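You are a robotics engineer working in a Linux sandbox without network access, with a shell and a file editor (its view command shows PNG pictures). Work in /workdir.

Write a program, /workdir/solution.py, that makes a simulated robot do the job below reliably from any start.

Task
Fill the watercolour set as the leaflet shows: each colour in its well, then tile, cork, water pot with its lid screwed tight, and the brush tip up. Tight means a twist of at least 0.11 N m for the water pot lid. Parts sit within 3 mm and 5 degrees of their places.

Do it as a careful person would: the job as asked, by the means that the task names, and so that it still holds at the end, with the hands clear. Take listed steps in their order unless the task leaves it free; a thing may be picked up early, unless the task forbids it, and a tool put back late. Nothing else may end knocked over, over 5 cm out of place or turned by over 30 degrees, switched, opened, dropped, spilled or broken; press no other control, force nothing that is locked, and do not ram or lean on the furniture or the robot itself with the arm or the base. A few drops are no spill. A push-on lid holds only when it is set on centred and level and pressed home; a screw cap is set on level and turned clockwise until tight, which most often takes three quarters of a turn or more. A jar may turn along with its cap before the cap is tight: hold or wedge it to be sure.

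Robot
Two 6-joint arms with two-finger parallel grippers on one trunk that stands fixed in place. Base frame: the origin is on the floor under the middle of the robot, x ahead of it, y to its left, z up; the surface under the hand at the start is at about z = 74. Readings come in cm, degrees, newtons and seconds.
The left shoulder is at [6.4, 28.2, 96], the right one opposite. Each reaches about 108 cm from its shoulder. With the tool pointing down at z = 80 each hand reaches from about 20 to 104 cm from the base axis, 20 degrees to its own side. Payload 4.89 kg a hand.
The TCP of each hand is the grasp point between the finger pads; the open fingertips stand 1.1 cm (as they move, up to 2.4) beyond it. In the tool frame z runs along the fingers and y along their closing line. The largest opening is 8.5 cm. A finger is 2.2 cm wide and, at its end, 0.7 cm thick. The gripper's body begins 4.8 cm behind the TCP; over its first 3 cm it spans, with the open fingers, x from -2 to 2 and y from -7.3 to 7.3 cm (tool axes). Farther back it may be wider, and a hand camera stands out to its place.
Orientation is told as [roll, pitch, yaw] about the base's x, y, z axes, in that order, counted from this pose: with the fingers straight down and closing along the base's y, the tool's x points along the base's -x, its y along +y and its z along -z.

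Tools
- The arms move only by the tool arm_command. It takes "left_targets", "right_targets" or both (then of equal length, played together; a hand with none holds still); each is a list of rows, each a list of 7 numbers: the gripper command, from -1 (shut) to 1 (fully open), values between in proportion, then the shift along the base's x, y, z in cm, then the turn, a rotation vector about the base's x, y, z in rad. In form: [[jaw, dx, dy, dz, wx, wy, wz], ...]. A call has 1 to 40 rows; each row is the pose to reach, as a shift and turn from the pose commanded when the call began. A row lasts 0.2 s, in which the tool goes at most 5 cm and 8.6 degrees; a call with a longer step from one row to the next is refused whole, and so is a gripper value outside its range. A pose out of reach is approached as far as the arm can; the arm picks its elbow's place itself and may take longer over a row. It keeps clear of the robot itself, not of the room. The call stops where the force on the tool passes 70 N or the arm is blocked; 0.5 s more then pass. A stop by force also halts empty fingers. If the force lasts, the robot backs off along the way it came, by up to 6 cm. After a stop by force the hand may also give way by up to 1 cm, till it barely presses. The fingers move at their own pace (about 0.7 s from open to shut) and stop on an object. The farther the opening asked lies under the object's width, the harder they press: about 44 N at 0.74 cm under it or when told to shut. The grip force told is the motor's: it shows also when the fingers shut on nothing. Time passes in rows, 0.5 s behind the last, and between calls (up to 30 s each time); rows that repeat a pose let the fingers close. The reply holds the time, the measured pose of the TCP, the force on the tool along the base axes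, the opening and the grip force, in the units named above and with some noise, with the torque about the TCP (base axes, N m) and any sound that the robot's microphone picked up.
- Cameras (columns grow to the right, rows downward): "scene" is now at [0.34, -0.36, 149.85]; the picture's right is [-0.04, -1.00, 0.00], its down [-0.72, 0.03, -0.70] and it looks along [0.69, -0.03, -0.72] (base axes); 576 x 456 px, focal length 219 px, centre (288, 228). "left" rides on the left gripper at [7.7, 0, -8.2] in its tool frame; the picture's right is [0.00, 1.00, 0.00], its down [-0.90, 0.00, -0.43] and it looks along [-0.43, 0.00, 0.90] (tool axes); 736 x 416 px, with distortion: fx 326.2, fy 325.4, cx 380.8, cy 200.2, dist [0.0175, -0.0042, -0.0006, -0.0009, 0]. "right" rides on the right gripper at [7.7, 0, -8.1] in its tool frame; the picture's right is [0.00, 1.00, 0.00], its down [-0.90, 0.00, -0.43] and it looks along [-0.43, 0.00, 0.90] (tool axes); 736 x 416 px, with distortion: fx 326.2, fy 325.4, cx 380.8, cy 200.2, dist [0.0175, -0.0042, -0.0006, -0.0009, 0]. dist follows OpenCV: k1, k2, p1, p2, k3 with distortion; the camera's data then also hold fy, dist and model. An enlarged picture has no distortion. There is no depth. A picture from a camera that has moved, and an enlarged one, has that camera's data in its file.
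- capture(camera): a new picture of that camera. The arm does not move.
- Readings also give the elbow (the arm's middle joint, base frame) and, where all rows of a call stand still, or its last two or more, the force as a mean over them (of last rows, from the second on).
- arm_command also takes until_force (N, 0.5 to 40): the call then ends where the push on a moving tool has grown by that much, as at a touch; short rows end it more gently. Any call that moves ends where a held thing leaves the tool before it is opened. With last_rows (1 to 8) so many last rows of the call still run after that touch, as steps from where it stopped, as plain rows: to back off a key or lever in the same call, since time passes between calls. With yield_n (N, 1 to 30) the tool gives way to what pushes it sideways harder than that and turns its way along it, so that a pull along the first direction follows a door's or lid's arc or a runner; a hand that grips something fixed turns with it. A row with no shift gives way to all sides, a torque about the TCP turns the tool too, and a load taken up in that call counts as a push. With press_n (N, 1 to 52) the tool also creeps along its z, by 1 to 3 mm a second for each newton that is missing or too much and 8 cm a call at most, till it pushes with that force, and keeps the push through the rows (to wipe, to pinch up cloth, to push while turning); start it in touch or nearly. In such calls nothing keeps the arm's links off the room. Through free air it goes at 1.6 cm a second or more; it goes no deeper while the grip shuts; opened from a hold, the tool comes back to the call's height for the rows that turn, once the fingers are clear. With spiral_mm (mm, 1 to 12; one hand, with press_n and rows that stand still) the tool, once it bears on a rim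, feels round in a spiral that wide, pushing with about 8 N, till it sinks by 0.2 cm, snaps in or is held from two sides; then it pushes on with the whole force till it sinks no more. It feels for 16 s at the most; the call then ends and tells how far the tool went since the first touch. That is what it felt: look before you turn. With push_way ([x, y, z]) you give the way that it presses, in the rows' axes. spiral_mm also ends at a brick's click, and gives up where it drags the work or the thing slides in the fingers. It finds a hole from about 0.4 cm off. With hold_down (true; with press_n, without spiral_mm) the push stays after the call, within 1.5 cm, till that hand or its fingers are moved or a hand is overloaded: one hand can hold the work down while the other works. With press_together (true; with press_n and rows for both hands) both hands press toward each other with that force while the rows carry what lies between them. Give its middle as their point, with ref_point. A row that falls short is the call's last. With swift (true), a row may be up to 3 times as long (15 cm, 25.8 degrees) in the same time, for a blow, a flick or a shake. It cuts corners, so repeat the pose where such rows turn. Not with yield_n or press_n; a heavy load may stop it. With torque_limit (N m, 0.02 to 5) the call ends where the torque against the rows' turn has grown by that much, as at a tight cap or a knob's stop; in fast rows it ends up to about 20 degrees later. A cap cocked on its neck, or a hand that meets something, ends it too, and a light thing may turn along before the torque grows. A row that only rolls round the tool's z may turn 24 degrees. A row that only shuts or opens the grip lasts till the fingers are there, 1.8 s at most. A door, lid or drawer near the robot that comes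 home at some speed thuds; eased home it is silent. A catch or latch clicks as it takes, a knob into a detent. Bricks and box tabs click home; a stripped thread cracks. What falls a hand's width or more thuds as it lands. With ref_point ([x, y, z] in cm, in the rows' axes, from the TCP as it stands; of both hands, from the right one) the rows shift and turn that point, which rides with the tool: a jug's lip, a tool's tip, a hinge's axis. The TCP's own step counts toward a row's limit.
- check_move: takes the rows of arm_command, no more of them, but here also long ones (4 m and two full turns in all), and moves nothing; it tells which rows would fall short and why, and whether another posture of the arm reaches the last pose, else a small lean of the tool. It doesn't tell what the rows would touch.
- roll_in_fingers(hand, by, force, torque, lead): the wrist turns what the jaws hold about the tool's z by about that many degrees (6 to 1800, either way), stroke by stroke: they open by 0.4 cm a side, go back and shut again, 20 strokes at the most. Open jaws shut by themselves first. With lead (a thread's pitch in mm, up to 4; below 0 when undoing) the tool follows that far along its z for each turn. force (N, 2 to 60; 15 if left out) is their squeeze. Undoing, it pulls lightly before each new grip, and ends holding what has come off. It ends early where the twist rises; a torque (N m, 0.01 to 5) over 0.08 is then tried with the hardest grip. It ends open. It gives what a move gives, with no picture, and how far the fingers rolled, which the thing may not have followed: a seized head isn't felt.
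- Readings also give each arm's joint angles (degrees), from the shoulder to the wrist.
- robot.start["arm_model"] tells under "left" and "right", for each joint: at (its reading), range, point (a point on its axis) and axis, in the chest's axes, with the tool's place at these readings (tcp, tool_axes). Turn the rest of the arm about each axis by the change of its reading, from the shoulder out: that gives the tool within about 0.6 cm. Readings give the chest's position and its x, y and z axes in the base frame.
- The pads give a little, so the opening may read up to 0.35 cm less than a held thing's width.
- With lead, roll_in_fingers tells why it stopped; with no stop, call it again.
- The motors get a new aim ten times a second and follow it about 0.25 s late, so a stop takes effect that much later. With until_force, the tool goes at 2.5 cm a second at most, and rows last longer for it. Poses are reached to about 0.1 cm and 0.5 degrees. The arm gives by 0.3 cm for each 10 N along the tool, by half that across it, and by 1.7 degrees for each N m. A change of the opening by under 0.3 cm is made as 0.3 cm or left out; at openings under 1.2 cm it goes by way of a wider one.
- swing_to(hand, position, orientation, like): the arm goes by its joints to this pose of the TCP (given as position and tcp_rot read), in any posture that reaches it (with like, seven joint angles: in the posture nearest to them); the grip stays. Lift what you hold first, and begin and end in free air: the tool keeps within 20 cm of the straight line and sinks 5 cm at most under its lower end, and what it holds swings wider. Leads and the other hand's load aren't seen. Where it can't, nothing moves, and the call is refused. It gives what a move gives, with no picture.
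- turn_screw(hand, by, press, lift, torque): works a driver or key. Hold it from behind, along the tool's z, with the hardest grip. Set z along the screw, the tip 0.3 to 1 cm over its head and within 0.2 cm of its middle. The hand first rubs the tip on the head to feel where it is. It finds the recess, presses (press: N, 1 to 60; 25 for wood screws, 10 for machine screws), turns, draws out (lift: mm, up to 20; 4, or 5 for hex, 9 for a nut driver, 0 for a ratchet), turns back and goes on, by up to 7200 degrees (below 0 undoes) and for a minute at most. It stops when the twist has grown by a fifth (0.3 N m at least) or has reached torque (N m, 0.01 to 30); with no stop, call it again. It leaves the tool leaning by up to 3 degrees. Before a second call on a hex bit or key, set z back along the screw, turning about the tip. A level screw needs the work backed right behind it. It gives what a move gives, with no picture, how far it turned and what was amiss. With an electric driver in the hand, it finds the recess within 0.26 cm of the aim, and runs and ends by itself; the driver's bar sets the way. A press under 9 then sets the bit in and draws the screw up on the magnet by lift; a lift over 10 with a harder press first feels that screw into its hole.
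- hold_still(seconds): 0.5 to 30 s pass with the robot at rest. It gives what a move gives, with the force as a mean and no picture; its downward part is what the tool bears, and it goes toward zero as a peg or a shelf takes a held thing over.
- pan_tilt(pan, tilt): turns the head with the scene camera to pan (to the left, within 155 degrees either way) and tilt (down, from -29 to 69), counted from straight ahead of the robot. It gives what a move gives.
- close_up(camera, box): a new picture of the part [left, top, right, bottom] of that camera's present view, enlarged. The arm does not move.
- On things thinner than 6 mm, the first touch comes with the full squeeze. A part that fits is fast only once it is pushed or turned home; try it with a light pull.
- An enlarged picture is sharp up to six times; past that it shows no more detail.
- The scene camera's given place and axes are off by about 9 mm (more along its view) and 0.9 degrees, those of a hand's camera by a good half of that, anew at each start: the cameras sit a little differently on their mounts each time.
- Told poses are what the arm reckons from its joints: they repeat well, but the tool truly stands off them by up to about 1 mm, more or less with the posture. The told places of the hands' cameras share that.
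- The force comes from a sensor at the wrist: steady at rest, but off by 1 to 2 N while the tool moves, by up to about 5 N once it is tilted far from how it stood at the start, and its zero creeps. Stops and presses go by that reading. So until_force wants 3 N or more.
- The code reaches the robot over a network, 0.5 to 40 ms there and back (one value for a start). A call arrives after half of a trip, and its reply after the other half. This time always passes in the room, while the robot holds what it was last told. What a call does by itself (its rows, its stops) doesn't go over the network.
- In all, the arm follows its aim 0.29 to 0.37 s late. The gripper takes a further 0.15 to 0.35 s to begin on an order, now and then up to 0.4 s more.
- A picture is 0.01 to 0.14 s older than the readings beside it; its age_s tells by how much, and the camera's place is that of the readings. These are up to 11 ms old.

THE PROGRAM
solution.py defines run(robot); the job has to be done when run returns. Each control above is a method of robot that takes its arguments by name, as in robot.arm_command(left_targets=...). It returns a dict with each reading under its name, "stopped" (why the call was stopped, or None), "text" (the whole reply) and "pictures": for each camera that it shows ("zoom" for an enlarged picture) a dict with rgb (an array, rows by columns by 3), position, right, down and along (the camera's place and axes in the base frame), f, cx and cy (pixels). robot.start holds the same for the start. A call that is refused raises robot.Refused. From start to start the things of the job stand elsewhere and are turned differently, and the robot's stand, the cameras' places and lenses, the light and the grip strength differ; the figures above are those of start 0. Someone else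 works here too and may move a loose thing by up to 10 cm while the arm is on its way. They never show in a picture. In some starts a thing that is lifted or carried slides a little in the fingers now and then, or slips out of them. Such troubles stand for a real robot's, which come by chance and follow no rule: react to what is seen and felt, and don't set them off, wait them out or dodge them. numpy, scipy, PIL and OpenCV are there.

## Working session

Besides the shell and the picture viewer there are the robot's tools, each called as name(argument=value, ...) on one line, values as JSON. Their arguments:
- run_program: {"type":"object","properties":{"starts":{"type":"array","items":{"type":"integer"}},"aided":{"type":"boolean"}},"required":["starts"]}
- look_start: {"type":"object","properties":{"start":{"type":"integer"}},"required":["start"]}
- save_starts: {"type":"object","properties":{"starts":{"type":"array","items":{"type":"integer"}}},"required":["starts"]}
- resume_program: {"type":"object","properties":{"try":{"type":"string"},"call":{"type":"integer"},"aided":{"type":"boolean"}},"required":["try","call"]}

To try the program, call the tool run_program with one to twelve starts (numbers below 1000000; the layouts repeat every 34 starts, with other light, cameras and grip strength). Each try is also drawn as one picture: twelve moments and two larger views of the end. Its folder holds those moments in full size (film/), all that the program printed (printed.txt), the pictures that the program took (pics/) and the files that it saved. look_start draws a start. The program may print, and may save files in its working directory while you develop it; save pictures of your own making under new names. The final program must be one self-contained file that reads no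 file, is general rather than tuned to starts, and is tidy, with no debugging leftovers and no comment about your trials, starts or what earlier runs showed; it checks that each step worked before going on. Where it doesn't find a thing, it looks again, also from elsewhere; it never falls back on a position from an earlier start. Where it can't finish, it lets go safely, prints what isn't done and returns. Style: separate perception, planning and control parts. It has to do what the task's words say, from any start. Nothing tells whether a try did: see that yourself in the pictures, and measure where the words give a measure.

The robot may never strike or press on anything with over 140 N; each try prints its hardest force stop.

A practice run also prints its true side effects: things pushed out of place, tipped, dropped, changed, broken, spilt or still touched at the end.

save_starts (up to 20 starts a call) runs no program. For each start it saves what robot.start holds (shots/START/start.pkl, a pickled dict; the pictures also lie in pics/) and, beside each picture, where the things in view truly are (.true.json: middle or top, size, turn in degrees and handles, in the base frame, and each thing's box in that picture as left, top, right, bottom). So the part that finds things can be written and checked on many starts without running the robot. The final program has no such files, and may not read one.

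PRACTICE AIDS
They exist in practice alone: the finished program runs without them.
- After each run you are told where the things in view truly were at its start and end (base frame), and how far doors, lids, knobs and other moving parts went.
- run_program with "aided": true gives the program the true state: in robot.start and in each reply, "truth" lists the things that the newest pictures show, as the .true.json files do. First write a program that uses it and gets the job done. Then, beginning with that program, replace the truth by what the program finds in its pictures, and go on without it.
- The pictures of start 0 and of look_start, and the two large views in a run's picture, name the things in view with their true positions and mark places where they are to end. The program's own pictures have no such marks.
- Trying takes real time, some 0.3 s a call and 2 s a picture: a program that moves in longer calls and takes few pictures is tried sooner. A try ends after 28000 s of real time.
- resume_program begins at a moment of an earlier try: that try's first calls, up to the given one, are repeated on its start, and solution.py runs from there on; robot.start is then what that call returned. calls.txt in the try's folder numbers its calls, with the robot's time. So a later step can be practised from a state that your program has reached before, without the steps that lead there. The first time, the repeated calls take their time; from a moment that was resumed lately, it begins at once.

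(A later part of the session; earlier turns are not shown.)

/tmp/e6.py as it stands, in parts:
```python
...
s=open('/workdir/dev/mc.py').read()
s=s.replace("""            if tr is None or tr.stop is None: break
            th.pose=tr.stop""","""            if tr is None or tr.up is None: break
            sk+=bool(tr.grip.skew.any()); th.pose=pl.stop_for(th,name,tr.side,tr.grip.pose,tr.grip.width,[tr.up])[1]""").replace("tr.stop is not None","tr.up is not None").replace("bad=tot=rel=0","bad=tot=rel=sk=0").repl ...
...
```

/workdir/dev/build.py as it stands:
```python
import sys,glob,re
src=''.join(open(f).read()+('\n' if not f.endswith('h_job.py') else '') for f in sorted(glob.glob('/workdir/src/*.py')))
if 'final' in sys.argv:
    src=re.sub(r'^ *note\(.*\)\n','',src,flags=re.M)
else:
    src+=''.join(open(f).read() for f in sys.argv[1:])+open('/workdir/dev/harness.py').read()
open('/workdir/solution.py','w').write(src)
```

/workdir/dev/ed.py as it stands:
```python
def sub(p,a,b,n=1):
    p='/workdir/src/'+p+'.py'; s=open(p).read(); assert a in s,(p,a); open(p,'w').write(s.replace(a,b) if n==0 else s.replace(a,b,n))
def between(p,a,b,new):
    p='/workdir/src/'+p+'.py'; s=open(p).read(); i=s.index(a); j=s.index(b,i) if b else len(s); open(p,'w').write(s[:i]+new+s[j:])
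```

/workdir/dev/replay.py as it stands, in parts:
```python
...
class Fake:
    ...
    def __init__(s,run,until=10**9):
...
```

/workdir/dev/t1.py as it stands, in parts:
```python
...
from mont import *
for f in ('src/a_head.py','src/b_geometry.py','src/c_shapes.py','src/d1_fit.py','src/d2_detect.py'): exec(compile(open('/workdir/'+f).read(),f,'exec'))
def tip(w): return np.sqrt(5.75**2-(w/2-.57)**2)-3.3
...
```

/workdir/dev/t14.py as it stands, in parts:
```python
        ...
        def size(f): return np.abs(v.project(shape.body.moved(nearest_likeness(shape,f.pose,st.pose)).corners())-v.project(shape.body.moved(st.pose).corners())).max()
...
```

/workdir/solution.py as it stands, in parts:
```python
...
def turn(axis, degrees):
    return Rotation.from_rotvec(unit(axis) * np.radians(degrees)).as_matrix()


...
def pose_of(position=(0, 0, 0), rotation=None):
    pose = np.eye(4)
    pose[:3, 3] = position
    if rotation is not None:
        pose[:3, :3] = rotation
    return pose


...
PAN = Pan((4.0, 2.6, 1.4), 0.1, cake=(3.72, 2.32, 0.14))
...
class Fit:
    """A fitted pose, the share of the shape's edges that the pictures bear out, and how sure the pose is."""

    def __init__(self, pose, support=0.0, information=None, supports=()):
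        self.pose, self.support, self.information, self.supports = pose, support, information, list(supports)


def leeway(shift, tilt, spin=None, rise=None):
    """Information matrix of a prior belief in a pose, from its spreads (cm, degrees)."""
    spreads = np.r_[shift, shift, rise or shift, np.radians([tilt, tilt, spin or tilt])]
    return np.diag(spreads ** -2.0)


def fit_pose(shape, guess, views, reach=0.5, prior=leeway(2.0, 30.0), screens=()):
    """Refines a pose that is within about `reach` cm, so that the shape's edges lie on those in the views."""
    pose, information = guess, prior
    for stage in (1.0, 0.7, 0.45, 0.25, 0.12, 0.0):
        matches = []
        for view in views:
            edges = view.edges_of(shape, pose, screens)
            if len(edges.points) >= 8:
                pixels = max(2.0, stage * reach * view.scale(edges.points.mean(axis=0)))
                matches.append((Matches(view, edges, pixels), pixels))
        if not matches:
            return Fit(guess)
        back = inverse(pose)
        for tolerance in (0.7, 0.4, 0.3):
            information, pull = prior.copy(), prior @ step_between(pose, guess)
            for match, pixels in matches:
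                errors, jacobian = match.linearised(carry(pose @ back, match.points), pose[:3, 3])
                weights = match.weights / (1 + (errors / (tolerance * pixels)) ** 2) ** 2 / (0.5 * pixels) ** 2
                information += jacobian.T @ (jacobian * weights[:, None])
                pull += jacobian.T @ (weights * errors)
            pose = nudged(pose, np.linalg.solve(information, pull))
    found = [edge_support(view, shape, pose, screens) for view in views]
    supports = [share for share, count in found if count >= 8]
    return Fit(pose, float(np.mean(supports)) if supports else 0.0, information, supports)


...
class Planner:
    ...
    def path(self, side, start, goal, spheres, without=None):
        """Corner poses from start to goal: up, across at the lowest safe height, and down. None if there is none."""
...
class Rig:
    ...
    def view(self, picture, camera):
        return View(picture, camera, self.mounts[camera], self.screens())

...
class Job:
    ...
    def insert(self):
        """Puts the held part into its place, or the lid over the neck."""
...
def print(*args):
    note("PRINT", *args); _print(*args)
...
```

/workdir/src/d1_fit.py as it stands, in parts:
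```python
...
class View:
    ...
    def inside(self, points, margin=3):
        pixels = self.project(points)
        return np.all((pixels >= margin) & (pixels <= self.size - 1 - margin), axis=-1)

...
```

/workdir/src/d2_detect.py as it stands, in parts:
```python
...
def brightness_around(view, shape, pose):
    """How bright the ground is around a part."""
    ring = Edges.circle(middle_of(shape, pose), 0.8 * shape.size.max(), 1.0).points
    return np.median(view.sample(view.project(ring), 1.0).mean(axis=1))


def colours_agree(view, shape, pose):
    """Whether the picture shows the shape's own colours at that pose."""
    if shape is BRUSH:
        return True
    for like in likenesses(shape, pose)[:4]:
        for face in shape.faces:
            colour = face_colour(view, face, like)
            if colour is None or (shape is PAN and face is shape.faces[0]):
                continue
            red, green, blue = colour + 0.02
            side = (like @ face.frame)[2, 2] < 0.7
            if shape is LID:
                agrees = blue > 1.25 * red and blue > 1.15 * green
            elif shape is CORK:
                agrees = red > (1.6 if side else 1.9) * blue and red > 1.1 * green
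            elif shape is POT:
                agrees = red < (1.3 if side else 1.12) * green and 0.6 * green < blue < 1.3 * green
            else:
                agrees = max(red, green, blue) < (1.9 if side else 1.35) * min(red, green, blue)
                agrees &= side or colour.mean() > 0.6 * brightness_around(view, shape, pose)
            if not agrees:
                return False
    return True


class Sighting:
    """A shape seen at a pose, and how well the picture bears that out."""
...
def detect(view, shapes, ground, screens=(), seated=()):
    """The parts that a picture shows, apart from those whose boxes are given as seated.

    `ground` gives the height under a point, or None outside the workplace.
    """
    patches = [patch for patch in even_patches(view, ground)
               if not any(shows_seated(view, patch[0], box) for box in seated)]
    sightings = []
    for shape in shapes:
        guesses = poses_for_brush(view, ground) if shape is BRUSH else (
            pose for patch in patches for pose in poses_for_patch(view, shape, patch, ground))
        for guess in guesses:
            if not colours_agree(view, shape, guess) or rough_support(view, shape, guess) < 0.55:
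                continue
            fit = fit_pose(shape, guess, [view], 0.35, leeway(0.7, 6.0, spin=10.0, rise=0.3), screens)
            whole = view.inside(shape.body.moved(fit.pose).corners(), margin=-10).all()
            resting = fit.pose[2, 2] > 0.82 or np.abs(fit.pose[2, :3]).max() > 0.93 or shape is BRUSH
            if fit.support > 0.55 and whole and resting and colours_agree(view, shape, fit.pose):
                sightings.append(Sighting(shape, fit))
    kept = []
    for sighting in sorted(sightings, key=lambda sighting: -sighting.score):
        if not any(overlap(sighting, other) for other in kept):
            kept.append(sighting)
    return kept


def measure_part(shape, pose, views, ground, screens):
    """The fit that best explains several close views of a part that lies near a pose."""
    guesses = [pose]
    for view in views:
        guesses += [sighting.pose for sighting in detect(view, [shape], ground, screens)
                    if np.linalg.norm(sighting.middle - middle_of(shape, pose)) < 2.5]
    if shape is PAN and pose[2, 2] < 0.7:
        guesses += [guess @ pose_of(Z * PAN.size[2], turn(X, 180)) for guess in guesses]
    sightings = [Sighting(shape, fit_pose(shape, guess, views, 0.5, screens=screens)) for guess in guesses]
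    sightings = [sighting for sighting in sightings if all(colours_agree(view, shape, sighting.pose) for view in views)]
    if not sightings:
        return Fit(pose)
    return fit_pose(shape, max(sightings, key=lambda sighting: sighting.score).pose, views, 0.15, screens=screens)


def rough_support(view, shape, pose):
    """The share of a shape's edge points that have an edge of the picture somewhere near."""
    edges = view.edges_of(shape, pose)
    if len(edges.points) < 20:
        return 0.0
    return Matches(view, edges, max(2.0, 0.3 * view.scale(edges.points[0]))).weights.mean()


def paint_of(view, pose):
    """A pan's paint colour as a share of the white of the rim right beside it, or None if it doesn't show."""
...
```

```bash
cd /workdir && python3 - <<'EOF'
exec(open('/workdir/dev/ed.py').read())
sub('d2_detect','''                agrees &= side or colour.mean() > 0.6 * brightness_around(view, shape, pose)
''','''                agrees &= side or colour.mean() > 0.6 * brightness_around(view, shape, pose)
                agrees &= shape is not PAN or face is not shape.faces[1] or not shows_paint(view, overturned(like))
''')
sub('d2_detect','''def colours_agree(view, shape, pose):''','''def overturned(pose):
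    """The pose of a pan that fills the same space the other way up."""
    return pose @ pose_of(Z * PAN.size[2], turn(X, 180))


def shows_paint(view, pose):
    """Whether the top of a pan at that pose is plainly darker than its rim."""
    shares = paint_of(view, pose)
    return shares is not None and shares.mean() < 0.8


def colours_agree(view, shape, pose):''')
between('d2_detect','''        guesses += [guess @ pose_of(Z * PAN.size[2], turn(X, 180)) for guess in guesses]''','''def rough_support''','''        guesses += [overturned(guess) for guess in guesses]
    sightings = [Sighting(shape, fit_pose(shape, guess, views, 0.5, screens=screens)) for guess in guesses]
    enough = all if shape is PAN else any
    sightings = [one for one in sightings if enough(colours_agree(view, shape, one.pose) for view in views)]
    if not sightings:
        return Fit(pose)
    pose = fit_pose(shape, max(sightings, key=lambda one: one.score).pose, views, 0.15, screens=screens).pose
    # The arm's postures disagree by about a millimetre, so each view is judged after a small refit of its own.
    refits = [fit_pose(shape, pose, [view], 0.15, leeway(0.05, 0.3), screens) for view in views]
    return Fit(pose, [share for refit in refits for share in refit.supports])


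''')
sub('d1_fit','''    def __init__(self, pose, support=0.0, information=None, supports=()):
        self.pose, self.support, self.information, self.supports = pose, support, information, list(supports)
''','''    def __init__(self, pose, supports=(), information=None):
        self.pose, self.supports, self.information = pose, list(supports), information
        self.support = float(np.mean(supports)) if self.supports else 0.0
''')
sub('d1_fit','''    supports = [share for share, count in found if count >= 8]
    return Fit(pose, float(np.mean(supports)) if supports else 0.0, information, supports)
''','''    return Fit(pose, [share for share, count in found if count >= 8], information)
''')
EOF
grep -n "Fit(" src/*.py; grep -n "def measure_part" -A22 src/d2_detect.py
cat > dev/t34.py <<'EOF'
"old replay, with the new measure_part/detect evaluated beside it"
import sys; sys.path.insert(0,'/workdir/dev')
from replay import *
run=sys.argv[1]
import re
ns={'ECHO':False}
exec(compile(open(f'/workdir/runs/{run}/solution.py').read(),'old','exec'),ns)
new=dict(ns)
for f in ('d1_fit','d2_detect'): exec(compile(open(f'/workdir/src/{f}.py').read(),f,'exec'),new)
fmt=ns['_fmt']; T=ns['Thing']
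om=ns['measure_part']; od=ns['detect']
def mp(*a):
    o=om(*a); n=new['measure_part'](*a)
    d,ang=ns['gap_between'](ns['nearest_likeness'](a[0],n.pose,o.pose),o.pose)
    if d>.03 or ang>1 or min(o.supports or [0])<.7 or min(n.supports or [0])<.7:
        print(run,len(ns['_LOG']['calls']),'old',fmt(T(a[0],o.pose,0)),fmt(o.supports),'new',fmt(T(a[0],n.pose,0)),fmt(n.supports),flush=True)
    return o
def det(view,shapes,*a,**k):
    o=od(view,shapes,*a,**k)
    if view.camera=='scene' and any(s.pose[2,2]<-.5 for s in o):
        n=new['detect'](view,shapes,*a,**k)
        fo,fn=({fmt(T(s.shape,s.pose,0))+f'{s.support:.2f}' for s in x} for x in (o,n))
        print(run,len(ns['_LOG']['calls']),'detect lost',fo-fn,'gained',fn-fo,flush=True)
    return o
ns['measure_part']=mp; ns['detect']=det
try: ns['_run'](ns['_Recorder'](Fake('runs/'+run)))
except End as e: print(e)
EOF
(for r in 021_start129 019_start116 014_start0; do timeout 900 python3 dev/t34.py $r; done > /tmp/a.txt 2>&1 &) ; (for r in 021_start131 020_start120 021_start135 019_start108; do timeout 900 python3 dev/t34.py $r; done > /tmp/b.txt 2>&1 &); sleep 420; cat /tmp/a.txt /tmp/b.txt
```

```text
src/d1_fit.py:145:            return Fit(guess)
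src/d1_fit.py:156:    return Fit(pose, [share for share, count in found if count >= 8], information)
src/d2_detect.py:244:        return Fit(pose)
src/d2_detect.py:248:    return Fit(pose, [share for refit in refits for share in refit.supports])
232:def measure_part(shape, pose, views, ground, screens):
233-    """The fit that best explains several close views of a part that lies near a pose."""
234-    guesses = [pose]
235-    for view in views:
236-        guesses += [sighting.pose for sighting in detect(view, [shape], ground, screens)
237-                    if np.linalg.norm(sighting.middle - middle_of(shape, pose)) < 2.5]
238-    if shape is PAN and pose[2, 2] < 0.7:
239-        guesses += [overturned(guess) for guess in guesses]
240-    sightings = [Sighting(shape, fit_pose(shape, guess, views, 0.5, screens=screens)) for guess in guesses]
241-    enough = all if shape is PAN else any
242-    sightings = [one for one in sightings if enough(colours_agree(view, shape, one.pose) for view in views)]
243-    if not sightings:
244-        return Fit(pose)
245-    pose = fit_pose(shape, max(sightings, key=lambda one: one.score).pose, views, 0.15, screens=screens).pose
246-    # The arm's postures disagree by about a millimetre, so each view is judged after a small refit of its own.
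247-    refits = [fit_pose(shape, pose, [view], 0.15, leeway(0.05, 0.3), screens) for view in views]
248-    return Fit(pose, [share for refit in refits for share in refit.supports])
249-
250-
251-def rough_support(view, shape, pose):
252-    """The share of a shape's edge points that have an edge of the picture somewhere near."""
253-    edges = view.edges_of(shape, pose)
254-    if len(edges.points) < 20:
021_start129 35 detect lost {'pan(84.65,-24.66,75.67 h-55 t180)0.82'} gained {'pan(84.67,-24.64,75.65 h-54 t0)0.55'}
021_start129 39 old pan(73.07,19.84,76.19 h-40 t33) [0.10 0.05] new pan(73.07,19.84,76.19 h-40 t33) [0.11 0.07]
021_start129 43 old pan(63.24,12.23,76.30 h-62 t8) [0.24 0.27] new pan(63.24,12.23,76.30 h-62 t8) [0.24 0.27]
021_start129 202 old pan(84.68,-24.64,75.72 h-54 t176) [0.93 0.96] new pan(84.70,-24.62,75.59 h125 t0) [1.00 0.99]
021_start129 216 old pan(63.33,-31.87,76.21 h-88 t91) [0.98 0.78] new pan(63.18,-31.96,76.19 h90 t90) []
The set is filled.
red: the part isn't where it was measured; looking again
019_start116 65 detect lost {'pan(74.61,-35.42,75.62 h-71 t174)0.82'} gained {'pan(74.69,-35.40,75.61 h-69 t2)0.65'}
019_start116 105 old pan(50.39,-44.42,74.68 h-27 t0) [0.45 0.99] new pan(50.39,-44.42,74.68 h-27 t0) [0.98 0.99]
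019_start116 152 old pan(53.13,-17.29,74.71 h169 t1) [1.00 0.48] new pan(53.13,-17.29,74.71 h169 t1) [1.00 0.94]
019_start116 182 old pan(57.79,-43.72,75.70 h-90 t0) [1.00 0.62] new pan(57.79,-43.72,75.70 h-90 t0) [1.00 1.00]
019_start116 229 old pan(76.48,-61.16,75.18 h173 t24) [0.04 0.07] new pan(76.48,-61.16,75.18 h173 t24) [0.04 0.07]
019_start116 233 old pan(63.07,-23.40,77.75 h88 t25) [0.24 0.09] new pan(63.07,-23.40,77.75 h88 t25) [0.24 0.09]
The set is filled.
red: the part has slipped out; looking again
orange: the part has slipped out; looking again
014_start0 94 detect lost {'pan(77.31,14.58,75.62 h-170 t1)0.84', 'tile(91.69,26.02,75.85 h-22 t1)0.94', 'pan(92.66,-18.44,75.71 h-14 t0)0.81', 'cork(83.58,-14.87,79.62 h126 t34)0.58', 'pan(97.73,-8.83,76.14 h-94 t161)0.64', 'pan(74.85,-39.78,75.63 h92 t0)0.68', 'pan(62.36,-22.06,74.76 h-45 t1)0.80', 'pan(67.44,-41.12,76.02 h83 t1)0.97'} gained {'pan(74.86,-39.78,75.62 h92 t1)0.69', 'cork(83.60,-14.86,79.60 h126 t34)0.58', 'tile(91.68,26.02,75.85 h-22 t1)0.94', 'pan(77.76,-8.84,78.18 h177 t13)0.55', 'pan(62.36,-22.06,74.76 h-45 t1)0.81', 'pan(68.41,-41.69,74.95 h-96 t1)0.91', 'pan(77.31,14.58,75.62 h-170 t1)0.85', 'pan(92.65,-18.44,75.71 h-14 t0)0.81'}
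yellow: the part has slipped out; looking again
blue: the part has slipped out; looking again
purple: the part has slipped out; looking again
pink: the part has slipped out; looking again
014_start0 241 detect lost {'tile(105.22,-52.39,75.70 h100 t8)0.81', 'pan(79.18,3.92,79.21 h-4 t109)0.83', 'pan(59.45,1.83,74.73 h-11 t2)0.89', 'cork(81.78,-0.49,79.47 h0 t84)0.70', 'pan(97.74,-11.96,76.15 h-93 t161)0.59', 'pan(85.12,3.95,77.86 h1 t2)0.74', 'pan(92.74,-18.45,75.64 h-15 t0)0.81', 'pan(85.13,-13.45,77.89 h-180 t2)0.80', 'pan(87.43,-47.75,75.39 h33 t23)0.95', 'pan(85.10,-4.66,77.89 h180 t1)0.84', 'pan(85.03,-17.78,77.94 h179 t2)0.74', 'pot(82.52,-33.04,76.74 h-70 t0)0.96', 'pan(85.18,-0.33,77.84 h-180 t1)0.80', 'pan(80.92,35.41,74.71 h-36 t3)0.80'} gained {'pan(85.12,-13.45,77.90 h-180 t2)0.81', 'pan(85.09,-4.66,77.90 h180 t1)0.84', 'tile(105.22,-52.39,75.70 h100 t8)0.80', 'cork(81.80,-4.47,79.42 h179 t89)0.70', 'pan(98.95,-12.26,75.24 h-96 t161)0.59', 'pan(79.16,3.92,79.23 h-4 t109)0.84', 'pan(87.42,-47.75,75.39 h33 t23)0.96', 'pot(82.56,-33.06,76.70 h-70 t0)0.96', 'pan(98.94,-8.88,75.23 h-96 t161)0.65', 'pan(85.12,3.95,77.87 h1 t2)0.74', 'pan(85.02,-17.78,77.95 h179 t3)0.74', 'pan(80.93,35.41,74.70 h-36 t3)0.80', 'pan(59.44,1.83,74.73 h-11 t2)0.88', 'pan(85.18,-0.33,77.85 h-180 t1)0.80', 'pan(79.17,-0.25,79.22 h-5 t108)0.77', 'pan(92.73,-18.45,75.64 h-15 t0)0.81'}
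brown: the part has slipped out; looking again
green: the part has slipped out; looking again
teal: the part has slipped out; looking again
black: the part has slipped out; looking again
014_start0 397 old pan(84.75,-46.11,76.27 h13 t102) [0.23 0.13] new pan(84.75,-46.11,76.27 h13 t102) [0.23 0.12]
green: the part isn't where it was seen; looking again
014_start0 410 old pan(79.14,-17.11,79.25 h10 t108) [] new pan(79.14,-17.11,79.25 h10 t108) []
green: the part isn't where it was seen; looking again
014_start0 423 old pan(80.62,-18.16,76.55 h0 t1) [0.25 0.38] new pan(80.62,-18.16,76.55 h0 t1) [0.25 0.37]
green: the part isn't where it was seen; looking again
green: the pan doesn't show that paint; looking again
green: the part doesn't go into its place; looking again
014_start0 499 detect lost {'pan(97.73,-11.74,76.15 h-95 t161)0.60', 'pan(85.23,-0.35,77.82 h-180 t1)0.83', 'pan(79.93,-0.40,79.09 h-5 t99)0.96', 'pan(85.02,-17.79,77.95 h179 t2)0.77', 'pan(79.44,-8.94,79.34 h30 t99)0.75', 'pan(77.13,16.99,75.67 h1 t1)0.83', 'pan(85.06,-9.07,77.96 h-180 t2)0.80', 'pan(79.88,-4.78,78.42 h-179 t16)0.80', 'pan(85.19,3.91,77.81 h0 t2)0.77', 'pan(85.05,-4.67,77.95 h-180 t1)0.88', 'pan(92.68,-18.46,75.68 h-15 t1)0.79', 'cork(76.34,-4.58,79.52 h-1 t89)0.64', 'pan(85.15,-13.46,77.88 h-179 t1)0.79', 'pan(87.44,-47.84,75.35 h32 t23)0.95', 'lid(80.99,-40.79,75.59 h-17 t0)0.95'} gained {'pan(77.13,16.99,75.67 h1 t1)0.82', 'cork(76.33,-4.58,79.53 h-1 t89)0.65', 'pan(79.10,-17.10,79.29 h10 t108)0.58', 'pan(85.22,-0.35,77.82 h-180 t1)0.83', 'pan(85.04,-4.67,77.95 h-180 t1)0.88', 'pan(79.64,-4.79,77.85 h-180 t1)0.80', 'pan(87.44,-47.84,75.35 h32 t22)0.95', 'pan(92.68,-18.46,75.69 h-15 t1)0.79', 'lid(80.99,-40.79,75.60 h-17 t0)0.95', 'pan(79.55,-0.42,77.84 h-180 t1)0.81', 'pan(85.03,-17.80,77.94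 h179 t3)0.75', 'pan(98.67,-8.83,75.21 h-94 t13)0.57', 'pan(85.13,-13.46,77.90 h-180 t1)0.79', 'pan(85.19,3.92,77.82 h0 t2)0.77', 'pan(85.05,-9.07,77.97 h-180 t2)0.80', 'pan(79.18,-8.96,79.25 h16 t107)0.85', 'pan(79.40,-4.63,79.15 h-178 t27)0.61'}
black: the part isn't where it was measured; looking again
grey: the part has slipped out; looking again
014_start0 558 old pan(92.78,-18.38,75.65 h167 t0) [1.00 0.58] new pan(92.78,-18.38,75.65 h167 t0) [1.00 0.94]
beige: the part has slipped out; looking again
014_start0 590 detect lost {'pan(73.94,-17.03,79.48 h13 t100)0.58', 'pan(85.11,-13.47,77.92 h-180 t2)0.90', 'pan(79.59,-17.85,77.90 h-180 t1)0.77', 'cork(76.33,-4.59,79.52 h-1 t89)0.64', 'pan(79.54,-4.78,77.92 h-179 t1)0.79', 'pan(85.19,-0.35,77.84 h-180 t1)0.84', 'pan(84.97,-17.78,77.99 h179 t1)0.81', 'pan(79.92,-0.41,79.09 h-5 t99)0.95', 'pan(85.11,3.93,77.88 h-179 t2)0.80', 'pot(82.56,-33.08,76.70 h-70 t1)0.95', 'pan(85.03,-9.06,77.98 h-180 t2)0.81', 'pan(85.06,-4.68,77.93 h180 t1)0.89', 'pan(79.57,3.95,77.87 h0 t2)0.87', 'pan(79.57,-13.47,77.87 h-180 t2)0.76'} gained {'pan(73.92,-17.03,79.49 h14 t100)0.58', 'pan(85.11,-13.47,77.93 h180 t2)0.90', 'pan(85.05,-4.68,77.93 h180 t1)0.89', 'pan(84.96,-17.78,78.00 h179 t1)0.80', 'pan(85.12,-9.09,77.90 h-180 t1)0.80', 'pan(85.14,-0.35,77.88 h-180 t1)0.85', 'pot(82.53,-33.07,76.72 h20 t1)0.95', 'pan(79.59,-17.85,77.91 h-180 t1)0.77', 'cork(76.31,-4.59,79.54 h-1 t89)0.64', 'pan(85.10,3.93,77.89 h-179 t2)0.78', 'pan(79.48,-4.79,77.98 h-180 t2)0.79', 'pan(79.56,3.95,77.87 h0 t2)0.87', 'pan(79.56,-13.48,77.87 h-180 t2)0.84', 'pan(79.92,-0.41,79.08 h-5 t99)0.95'}
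beige: the pan doesn't show that paint; looking again
014_start0 621 old pan(73.22,-30.99,76.20 h92 t88) [0.70 0.83] new pan(73.22,-30.99,76.20 h92 t88) [0.70 0.82]
beige: the pan doesn't show that paint; looking again
014_start0 630 detect lost {'pan(85.08,-4.67,77.92 h180 t1)0.87', 'pan(85.18,-0.34,77.85 h-180 t1)0.83', 'cork(76.34,-4.57,79.52 h-1 t89)0.65', 'tile(105.96,-52.94,74.99 h98 t5)0.75', 'pan(79.62,-4.77,77.87 h-179 t1)0.79', 'pan(77.13,-8.75,78.54 h-2 t18)0.59', 'pan(73.95,-17.02,79.46 h13 t101)0.57', 'pan(85.00,-17.78,77.97 h179 t2)0.77', 'pan(79.55,3.96,77.89 h0 t2)0.87', 'pan(79.55,-13.46,77.89 h-180 t2)0.76', 'pan(79.90,-0.40,79.12 h-5 t99)0.97', 'pan(85.15,-9.08,77.90 h-180 t1)0.80', 'pan(72.92,-30.83,76.56 h91 t85)0.89', 'pan(79.62,-17.84,77.89 h-180 t1)0.76', 'pan(85.14,-13.46,77.92 h180 t2)0.94'} gained {'pan(73.94,-17.02,79.48 h13 t101)0.57', 'pan(85.00,-17.77,77.97 h179 t2)0.77', 'pan(79.41,-0.40,77.96 h-180 t1)0.80', 'pan(85.13,-13.46,77.91 h180 t2)0.90', 'pan(85.13,-9.09,77.90 h-180 t1)0.80', 'pan(85.07,-4.67,77.93 h180 t1)0.87', 'pan(85.12,-0.34,77.90 h-180 t1)0.83', 'pan(79.54,3.97,77.90 h0 t3)0.87', 'pan(79.61,-17.84,77.90 h-180 t1)0.76', 'tile(105.96,-52.93,74.99 h98 t5)0.75', 'pan(79.44,-13.44,77.99 h-180 t2)0.77', 'pan(72.92,-30.83,76.57 h91 t85)0.89', 'pan(77.79,-8.85,78.20 h177 t12)0.58', 'cork(76.32,-4.56,79.54 h-1 t89)0.65', 'pan(79.61,-4.77,77.87 h-179 t1)0.79'}
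014_start0 634 old pan(73.95,-17.02,79.46 h13 t101) [] new pan(73.95,-17.02,79.46 h13 t101) []
beige: the part isn't where it was seen; looking again
014_start0 643 detect lost {'pan(79.58,-4.77,77.91 h-180 t1)0.79', 'pot(82.63,-33.09,76.65 h-70 t0)0.95', 'pan(84.98,-17.77,77.99 h179 t1)0.79', 'pan(79.49,-13.44,77.94 h-179 t2)0.79', 'cork(76.33,-4.57,79.54 h-1 t89)0.65', 'pan(85.14,3.94,77.85 h1 t2)0.78', 'pan(85.19,-0.34,77.84 h-179 t1)0.83', 'pan(79.57,3.96,77.87 h-180 t2)0.85', 'pan(79.89,-0.40,79.12 h175 t99)0.97', 'pan(74.02,-17.04,79.41 h13 t100)0.59', 'pan(85.19,-13.47,77.87 h-180 t2)0.94', 'pan(85.04,-9.05,77.98 h-180 t2)0.81', 'lid(80.99,-40.80,75.59 h-17 t0)0.95', 'pan(84.99,-4.65,77.99 h-180 t1)0.88', 'pan(79.61,-17.84,77.89 h-180 t1)0.77'} gained {'pan(74.00,-17.04,79.42 h13 t100)0.59', 'pan(79.61,-17.84,77.90 h-180 t1)0.77', 'pan(85.13,3.93,77.85 h1 t2)0.78', 'pan(79.56,3.95,77.88 h-180 t2)0.85', 'pan(85.03,-9.05,77.99 h-180 t2)0.82', 'pan(81.33,-9.02,78.84 h-115 t32)0.56', 'pan(84.98,-17.77,77.99 h179 t2)0.78', 'pan(77.03,-8.73,78.63 h-2 t19)0.61', 'pot(82.62,-33.09,76.65 h-70 t0)0.95', 'cork(76.31,-4.57,79.55 h-1 t89)0.65', 'pan(85.15,-13.47,77.90 h-180 t2)0.89', 'pan(79.57,-4.77,77.91 h-180 t1)0.79', 'pan(79.49,-13.45,77.95 h-180 t2)0.81', 'pan(84.98,-4.65,78.00 h-180 t1)0.88', 'pan(79.40,-0.40,77.97 h-180 t1)0.80', 'lid(80.99,-40.79,75.59 h-17 t0)0.95', 'pan(85.16,-0.34,77.87 h-180 t1)0.83'}
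014_start0 647 old pan(99.82,-54.66,75.46 h-99 t15) [0.16 0.18] new pan(99.82,-54.66,75.46 h-99 t15) [0.16 0.18]
beige: the part isn't where it was seen; looking again
014_start0 660 old pan(81.65,-8.81,78.64 h-102 t28) [0.18 0.21] new pan(81.65,-8.81,78.64 h-102 t28) [0.20 0.20]
beige: the part isn't where it was seen; looking again
014_start0 689 old pan(106.17,-62.72,75.36 h-5 t27) [] new pan(106.17,-62.72,75.36 h-5 t27) []
beige: the part isn't where it was seen; looking again
014_start0 709 old pan(99.80,11.22,75.66 h-102 t164) [0.54 0.40] new pan(99.80,11.22,75.66 h-102 t164) [0.54 0.41]
beige: the part isn't where it was seen; looking again
014_start0 722 old pan(95.75,-15.37,76.76 h28 t36) [0.06 0.02] new pan(95.75,-15.37,76.76 h28 t36) [0.06 0.02]
beige: the part isn't where it was seen; looking again
014_start0 753 old pan(82.88,-31.65,76.36 h-157 t35) [0.41 0.19] new pan(82.88,-31.65,76.36 h-157 t35) [0.41 0.18]
beige: the part isn't where it was seen; looking again
014_start0 766 old pan(79.13,-8.95,79.29 h16 t108) [] new pan(79.13,-8.95,79.29 h16 t108) []
beige: the part isn't where it was seen; looking again
Giving up: beige doesn't get into its place
Not done: beige, tile, cork, pot, lid, brush
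021_start131 46 old pan(55.07,-53.27,75.47 h54 t15) [1.00 0.58] new pan(55.07,-53.27,75.47 h54 t15) [1.00 0.95]
021_start131 245 old cork(75.71,5.92,75.99 h39 t1) [0.99 0.67] new cork(75.71,5.92,75.99 h39 t1) [0.99 0.95]
021_start131 275 old lid(68.56,-45.86,75.59 h-32 t0) [] new lid(68.59,-45.89,75.63 h78 t1) [0.98 0.93]
lid: the part isn't where it was seen; looking again
The set is filled.
020_start120 43 old pan(85.17,-8.25,75.64 h-69 t0) [0.59 0.98] new pan(85.17,-8.25,75.64 h-69 t0) [0.98 0.97]
020_start120 207 old pan(85.30,-32.39,75.60 h-127 t1) [0.63 1.00] new pan(85.30,-32.39,75.60 h-127 t1) [1.00 1.00]
020_start120 238 old tile(89.83,14.21,75.48 h-5 t14) [0.80 0.35] new tile(89.83,14.21,75.48 h-5 t14) [0.99 0.96]
tile: the part isn't where it was seen; looking again
020_start120 258 old tile(89.81,14.33,75.63 h-5 t14) [0.98 0.46] new tile(89.81,14.33,75.63 h-5 t14) [0.98 0.98]
The set is filled.
021_start135 38 detect lost {'pan(86.07,-32.28,75.64 h-127 t175)0.91'} gained {'pan(85.84,-32.20,75.66 h-127 t1)0.67'}
021_start135 95 old pan(65.43,15.70,75.50 h-76 t1) [1.00 0.58] new pan(65.43,15.70,75.50 h-76 t1) [1.00 0.99]
021_start135 174 old pan(75.37,1.63,75.62 h-72 t1) [0.99 0.41] new pan(75.37,1.63,75.62 h-72 t1) [0.99 1.00]
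The set is filled.
red: the hand didn't arrive (stopped in row 16 (right hand): the held thing left the tool; the commanded pose is now the measured one); looking again
019_start108 66 detect lost set() gained set()
019_start108 104 old pan(50.12,9.47,74.80 h-158 t0) [0.58 0.98] new pan(50.12,9.47,74.80 h-158 t0) [0.99 0.98]
brush: the hand didn't arrive (stopped in row 5 (right hand): the held thing left the tool; the commanded pose is now the measured one); looking again
019_start108 348 old brush(81.62,-14.64,76.09 h57 t85) [0.80 0.34] new brush(81.62,-14.64,76.09 h57 t85) [0.68 0.35]
The set is filled.
```

```bash
cd /workdir && python3 - <<'EOF'
exec(open('/workdir/dev/ed.py').read())
sub('d2_detect','''                agrees &= shape is not PAN or face is not shape.faces[1] or not shows_paint(view, overturned(like))
''','')
between('d2_detect','def shows_paint','def colours_agree','''def painted_bottom(view, shape, pose):
    """Whether what is taken for the upturned bottom of a pan is plainly darker than its rim, as only paint is."""
    shares = paint_of(view, overturned(pose)) if shape is PAN and pose[2, 2] < -0.7 else None
    return shares is not None and shares.mean() < 0.8


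''')
sub('d2_detect','''            whole = view.inside(''','''            if painted_bottom(view, shape, fit.pose):
                fit.pose = overturned(fit.pose)
            whole = view.inside(''')
sub('d2_detect','''    sightings = [one for one in sightings if enough(colours_agree(view, shape, one.pose) for view in views)]
''','''    sightings = [one for one in sightings if enough(colours_agree(view, shape, one.pose) for view in views)
                 and not all(painted_bottom(view, shape, one.pose) for view in views)]
''')
s=open('dev/t34.py').read()
s=s.replace("fo,fn=({fmt(T(s.shape,s.pose,0))+f'{s.support:.2f}' for s in x} for x in (o,n))","fo,fn=([fmt(T(s.shape,s.pose,0))+f'{s.support:.2f}' for s in x if any(s.pose[2,2]<-.5 and np.linalg.norm(s.middle-s2.middle)<99 for s2 in o) or any(s2.pose[2,2]<-.5 and np.linalg.norm(s.middle-s2.middle)<1 for s2 in o)] for x in (o,n))").replace("fo-fn,'gained',fn-fo","fo,'gained',fn")
s=s.replace("if d>.03 or","if o.pose[2,2]<.5 and a[0] is ns['PAN'] or d>.03 or").replace("ns['_run'](","ns['print']=lambda *a:None; ns['_run'](")
open('dev/t34.py','w').write(s)
EOF
(for r in 021_start129 015_start7 017_start43; do timeout 900 python3 dev/t34.py $r; done > /tmp/a.txt 2>&1 &) ; (for r in 019_start116 021_start135 018_start105 018_start112; do timeout 900 python3 dev/t34.py $r; done > /tmp/b.txt 2>&1 &); sleep 330; cat /tmp/a.txt /tmp/b.txt | cut -c1-220
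```

```text
021_start129 35 detect lost ['pan(84.65,-24.66,75.67 h-55 t180)0.82'] gained ['pan(84.65,-24.66,75.67 h-55 t0)0.82']
021_start129 39 old pan(73.07,19.84,76.19 h-40 t33) [0.10 0.05] new pan(73.07,19.84,76.19 h-40 t33) [0.11 0.07]
021_start129 43 old pan(63.24,12.23,76.30 h-62 t8) [0.24 0.27] new pan(63.24,12.23,76.30 h-62 t8) [0.24 0.27]
021_start129 202 old pan(84.68,-24.64,75.72 h-54 t176) [0.93 0.96] new pan(84.70,-24.62,75.59 h125 t0) [1.00 0.99]
021_start129 216 old pan(63.33,-31.87,76.21 h-88 t91) [0.98 0.78] new pan(63.33,-31.87,76.21 h-88 t91) [0.99 0.79]
015_start7 35 detect lost ['pan(81.17,-36.81,76.01 h-112 t163)0.66'] gained ['pan(81.17,-36.81,76.01 h-112 t163)0.66']
015_start7 96 detect lost ['pan(91.60,-31.43,75.68 h-107 t175)0.98'] gained ['pan(91.60,-31.43,75.68 h-107 t175)0.98']
015_start7 131 detect lost ['pan(91.65,-31.45,75.64 h-107 t175)0.95'] gained ['pan(91.65,-31.45,75.64 h-107 t175)0.95']
015_start7 204 detect lost ['pan(91.60,-31.51,75.66 h-109 t176)0.93'] gained ['pan(91.60,-31.51,75.66 h-109 t176)0.93']
015_start7 240 detect lost ['pan(91.61,-31.43,75.67 h-107 t175)0.95'] gained ['pan(91.61,-31.43,75.67 h-107 t175)0.95']
015_start7 260 old pan(94.62,20.51,75.47 h-140 t17) [0.92 0.68] new pan(94.62,20.51,75.47 h-140 t17) [0.99 0.71]
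015_start7 277 detect lost ['pan(91.68,-31.47,75.61 h-106 t175)0.93'] gained ['pan(91.68,-31.47,75.61 h-106 t175)0.93']
015_start7 364 detect lost ['pan(98.23,-56.50,75.56 h-160 t161)0.60'] gained ['pan(98.23,-56.50,75.56 h-160 t161)0.60']
015_start7 404 detect lost ['pan(91.59,-31.42,75.68 h-107 t175)0.95', 'pan(68.39,-4.99,77.81 h-152 t178)0.85'] gained ['pan(91.59,-31.42,75.68 h-107 t175)0.95', 'pan(68.39,-4.99,77.81 h-152 t178)0.85']
015_start7 408 old pan(68.93,-5.09,77.25 h-152 t176) [0.89 0.95] new pan(68.93,-5.09,77.25 h-152 t176) [0.93 1.00]
015_start7 417 detect lost ['pan(68.38,-5.00,77.83 h-152 t178)0.82'] gained ['pan(68.38,-5.00,77.83 h-152 t178)0.82']
015_start7 421 old pan(68.94,-5.08,77.20 h28 t176) [0.97 0.89] new pan(68.94,-5.08,77.20 h28 t176) [0.97 0.93]
015_start7 430 detect lost ['pan(91.64,-31.44,75.65 h-107 t175)0.93', 'pan(68.37,-4.99,77.84 h-152 t178)0.83', 'pan(97.24,-66.03,75.56 h-61 t160)0.58'] gained ['pan(91.64,-31.44,75.65 h-107 t175)0.93', 'pan(68.37,-4.99,7
015_start7 434 old pan(68.93,-5.10,77.21 h28 t176) [0.97 0.93] new pan(68.93,-5.10,77.21 h28 t176) [0.95 0.96]
015_start7 443 detect lost ['pan(68.35,-5.00,77.86 h-152 t178)0.85'] gained ['pan(68.35,-5.00,77.86 h-152 t178)0.85']
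015_start7 447 old pan(68.93,-5.08,77.22 h28 t175) [0.96 0.93] new pan(68.93,-5.08,77.22 h28 t175) [0.94 0.98]
015_start7 456 detect lost ['pan(68.38,-4.99,77.82 h-152 t178)0.81'] gained ['pan(68.38,-4.99,77.82 h-152 t178)0.81']
015_start7 460 old pan(68.94,-5.08,77.22 h28 t175) [0.94 0.98] new pan(68.94,-5.08,77.22 h28 t175) [0.93 0.96]
015_start7 469 detect lost ['pan(68.36,-5.00,77.84 h-152 t178)0.85'] gained ['pan(68.36,-5.00,77.84 h-152 t178)0.85']
015_start7 473 old pan(68.93,-5.09,77.25 h28 t175) [0.96 0.98] new pan(68.93,-5.09,77.25 h28 t175) [0.96 1.00]
015_start7 482 detect lost ['pan(68.31,-4.99,77.89 h-152 t178)0.81'] gained ['pan(68.31,-4.99,77.89 h-152 t178)0.81']
015_start7 486 old pan(68.96,-5.08,77.25 h28 t175) [0.89 0.89] new pan(68.96,-5.08,77.25 h28 t175) [0.92 0.89]
015_start7 495 detect lost ['pan(68.33,-4.99,77.88 h-152 t178)0.82'] gained ['pan(68.33,-4.99,77.88 h-152 t178)0.82']
015_start7 499 old pan(68.93,-5.08,77.22 h28 t176) [0.98 0.98] new pan(68.93,-5.08,77.22 h28 t176) [0.98 0.96]
015_start7 508 detect lost ['pan(68.36,-4.99,77.84 h-152 t178)0.81'] gained ['pan(68.36,-4.99,77.84 h-152 t178)0.81']
015_start7 512 old pan(68.93,-5.09,77.22 h28 t176) [0.98 0.93] new pan(68.93,-5.09,77.22 h28 t176) [0.96 0.98]
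015_start7 521 detect lost ['pan(68.37,-5.00,77.83 h-152 t178)0.82'] gained ['pan(68.37,-5.00,77.83 h-152 t178)0.82']
015_start7 525 old pan(68.92,-5.08,77.27 h28 t175) [0.96 0.98] new pan(68.92,-5.08,77.27 h28 t175) [0.94 1.00]
015_start7 534 detect lost ['pan(91.65,-31.47,75.65 h-107 t176)0.96', 'pan(68.36,-5.01,77.83 h-152 t178)0.82'] gained ['pan(91.65,-31.47,75.65 h-107 t176)0.96', 'pan(68.36,-5.01,77.83 h-152 t178)0.82']
015_start7 538 old pan(68.93,-5.07,77.23 h28 t175) [0.92 0.94] new pan(68.93,-5.07,77.23 h28 t175) [0.93 0.96]
015_start7 547 detect lost ['pan(68.35,-4.99,77.85 h-152 t178)0.81'] gained ['pan(68.35,-4.99,77.85 h-152 t178)0.81']
019_start116 65 detect lost ['pan(74.61,-35.42,75.62 h-71 t174)0.82'] gained ['pan(74.61,-35.42,75.62 h-71 t6)0.82']
019_start116 105 old pan(50.39,-44.42,74.68 h-27 t0) [0.45 0.99] new pan(50.39,-44.42,74.68 h-27 t0) [0.98 0.99]
019_start116 152 old pan(53.13,-17.29,74.71 h169 t1) [1.00 0.48] new pan(53.13,-17.29,74.71 h169 t1) [1.00 0.94]
019_start116 182 old pan(57.79,-43.72,75.70 h-90 t0) [1.00 0.62] new pan(57.79,-43.72,75.70 h-90 t0) [1.00 1.00]
019_start116 229 old pan(76.48,-61.16,75.18 h173 t24) [0.04 0.07] new pan(76.48,-61.16,75.18 h173 t24) [0.04 0.07]
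019_start116 233 old pan(63.07,-23.40,77.75 h88 t25) [0.24 0.09] new pan(63.07,-23.40,77.75 h88 t25) [0.24 0.09]
021_start135 38 detect lost ['pan(86.07,-32.28,75.64 h-127 t175)0.91'] gained ['pan(86.07,-32.28,75.64 h-127 t5)0.91']
021_start135 95 old pan(65.43,15.70,75.50 h-76 t1) [1.00 0.58] new pan(65.43,15.70,75.50 h-76 t1) [1.00 0.99]
021_start135 174 old pan(75.37,1.63,75.62 h-72 t1) [0.99 0.41] new pan(75.37,1.63,75.62 h-72 t1) [0.99 1.00]
018_start105 35 detect lost ['pan(62.89,-51.16,76.20 h-129 t161)0.74'] gained ['pan(62.89,-51.16,76.20 h-129 t161)0.74']
018_start105 212 old pan(77.43,-59.51,74.81 h178 t0) [0.55 0.97] new pan(77.43,-59.51,74.81 h178 t0) [0.90 0.97]
018_start112 35 detect lost ['pan(97.90,7.43,75.77 h-85 t174)0.67', 'pan(99.32,37.02,75.44 h-157 t160)0.59'] gained ['pan(97.90,7.43,75.77 h-85 t174)0.67', 'pan(99.32,37.02,75.44 h-157 t160)0.59']
018_start112 60 old pan(84.44,24.67,75.27 h125 t14) [0.96 0.44] new pan(84.44,24.67,75.27 h125 t14) [0.97 0.99]
018_start112 179 detect lost ['pan(96.45,-44.55,76.24 h-20 t160)0.81'] gained ['pan(96.45,-44.55,76.24 h-20 t160)0.81']
```

```bash
cd /workdir && pkill -f t34.py; python3 dev/build.py && awk 'length>120' src/*.py | grep -v "note(" ; python3 -c "import ast;ast.parse(open('solution.py').read())"
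```

```text
(no output)
```

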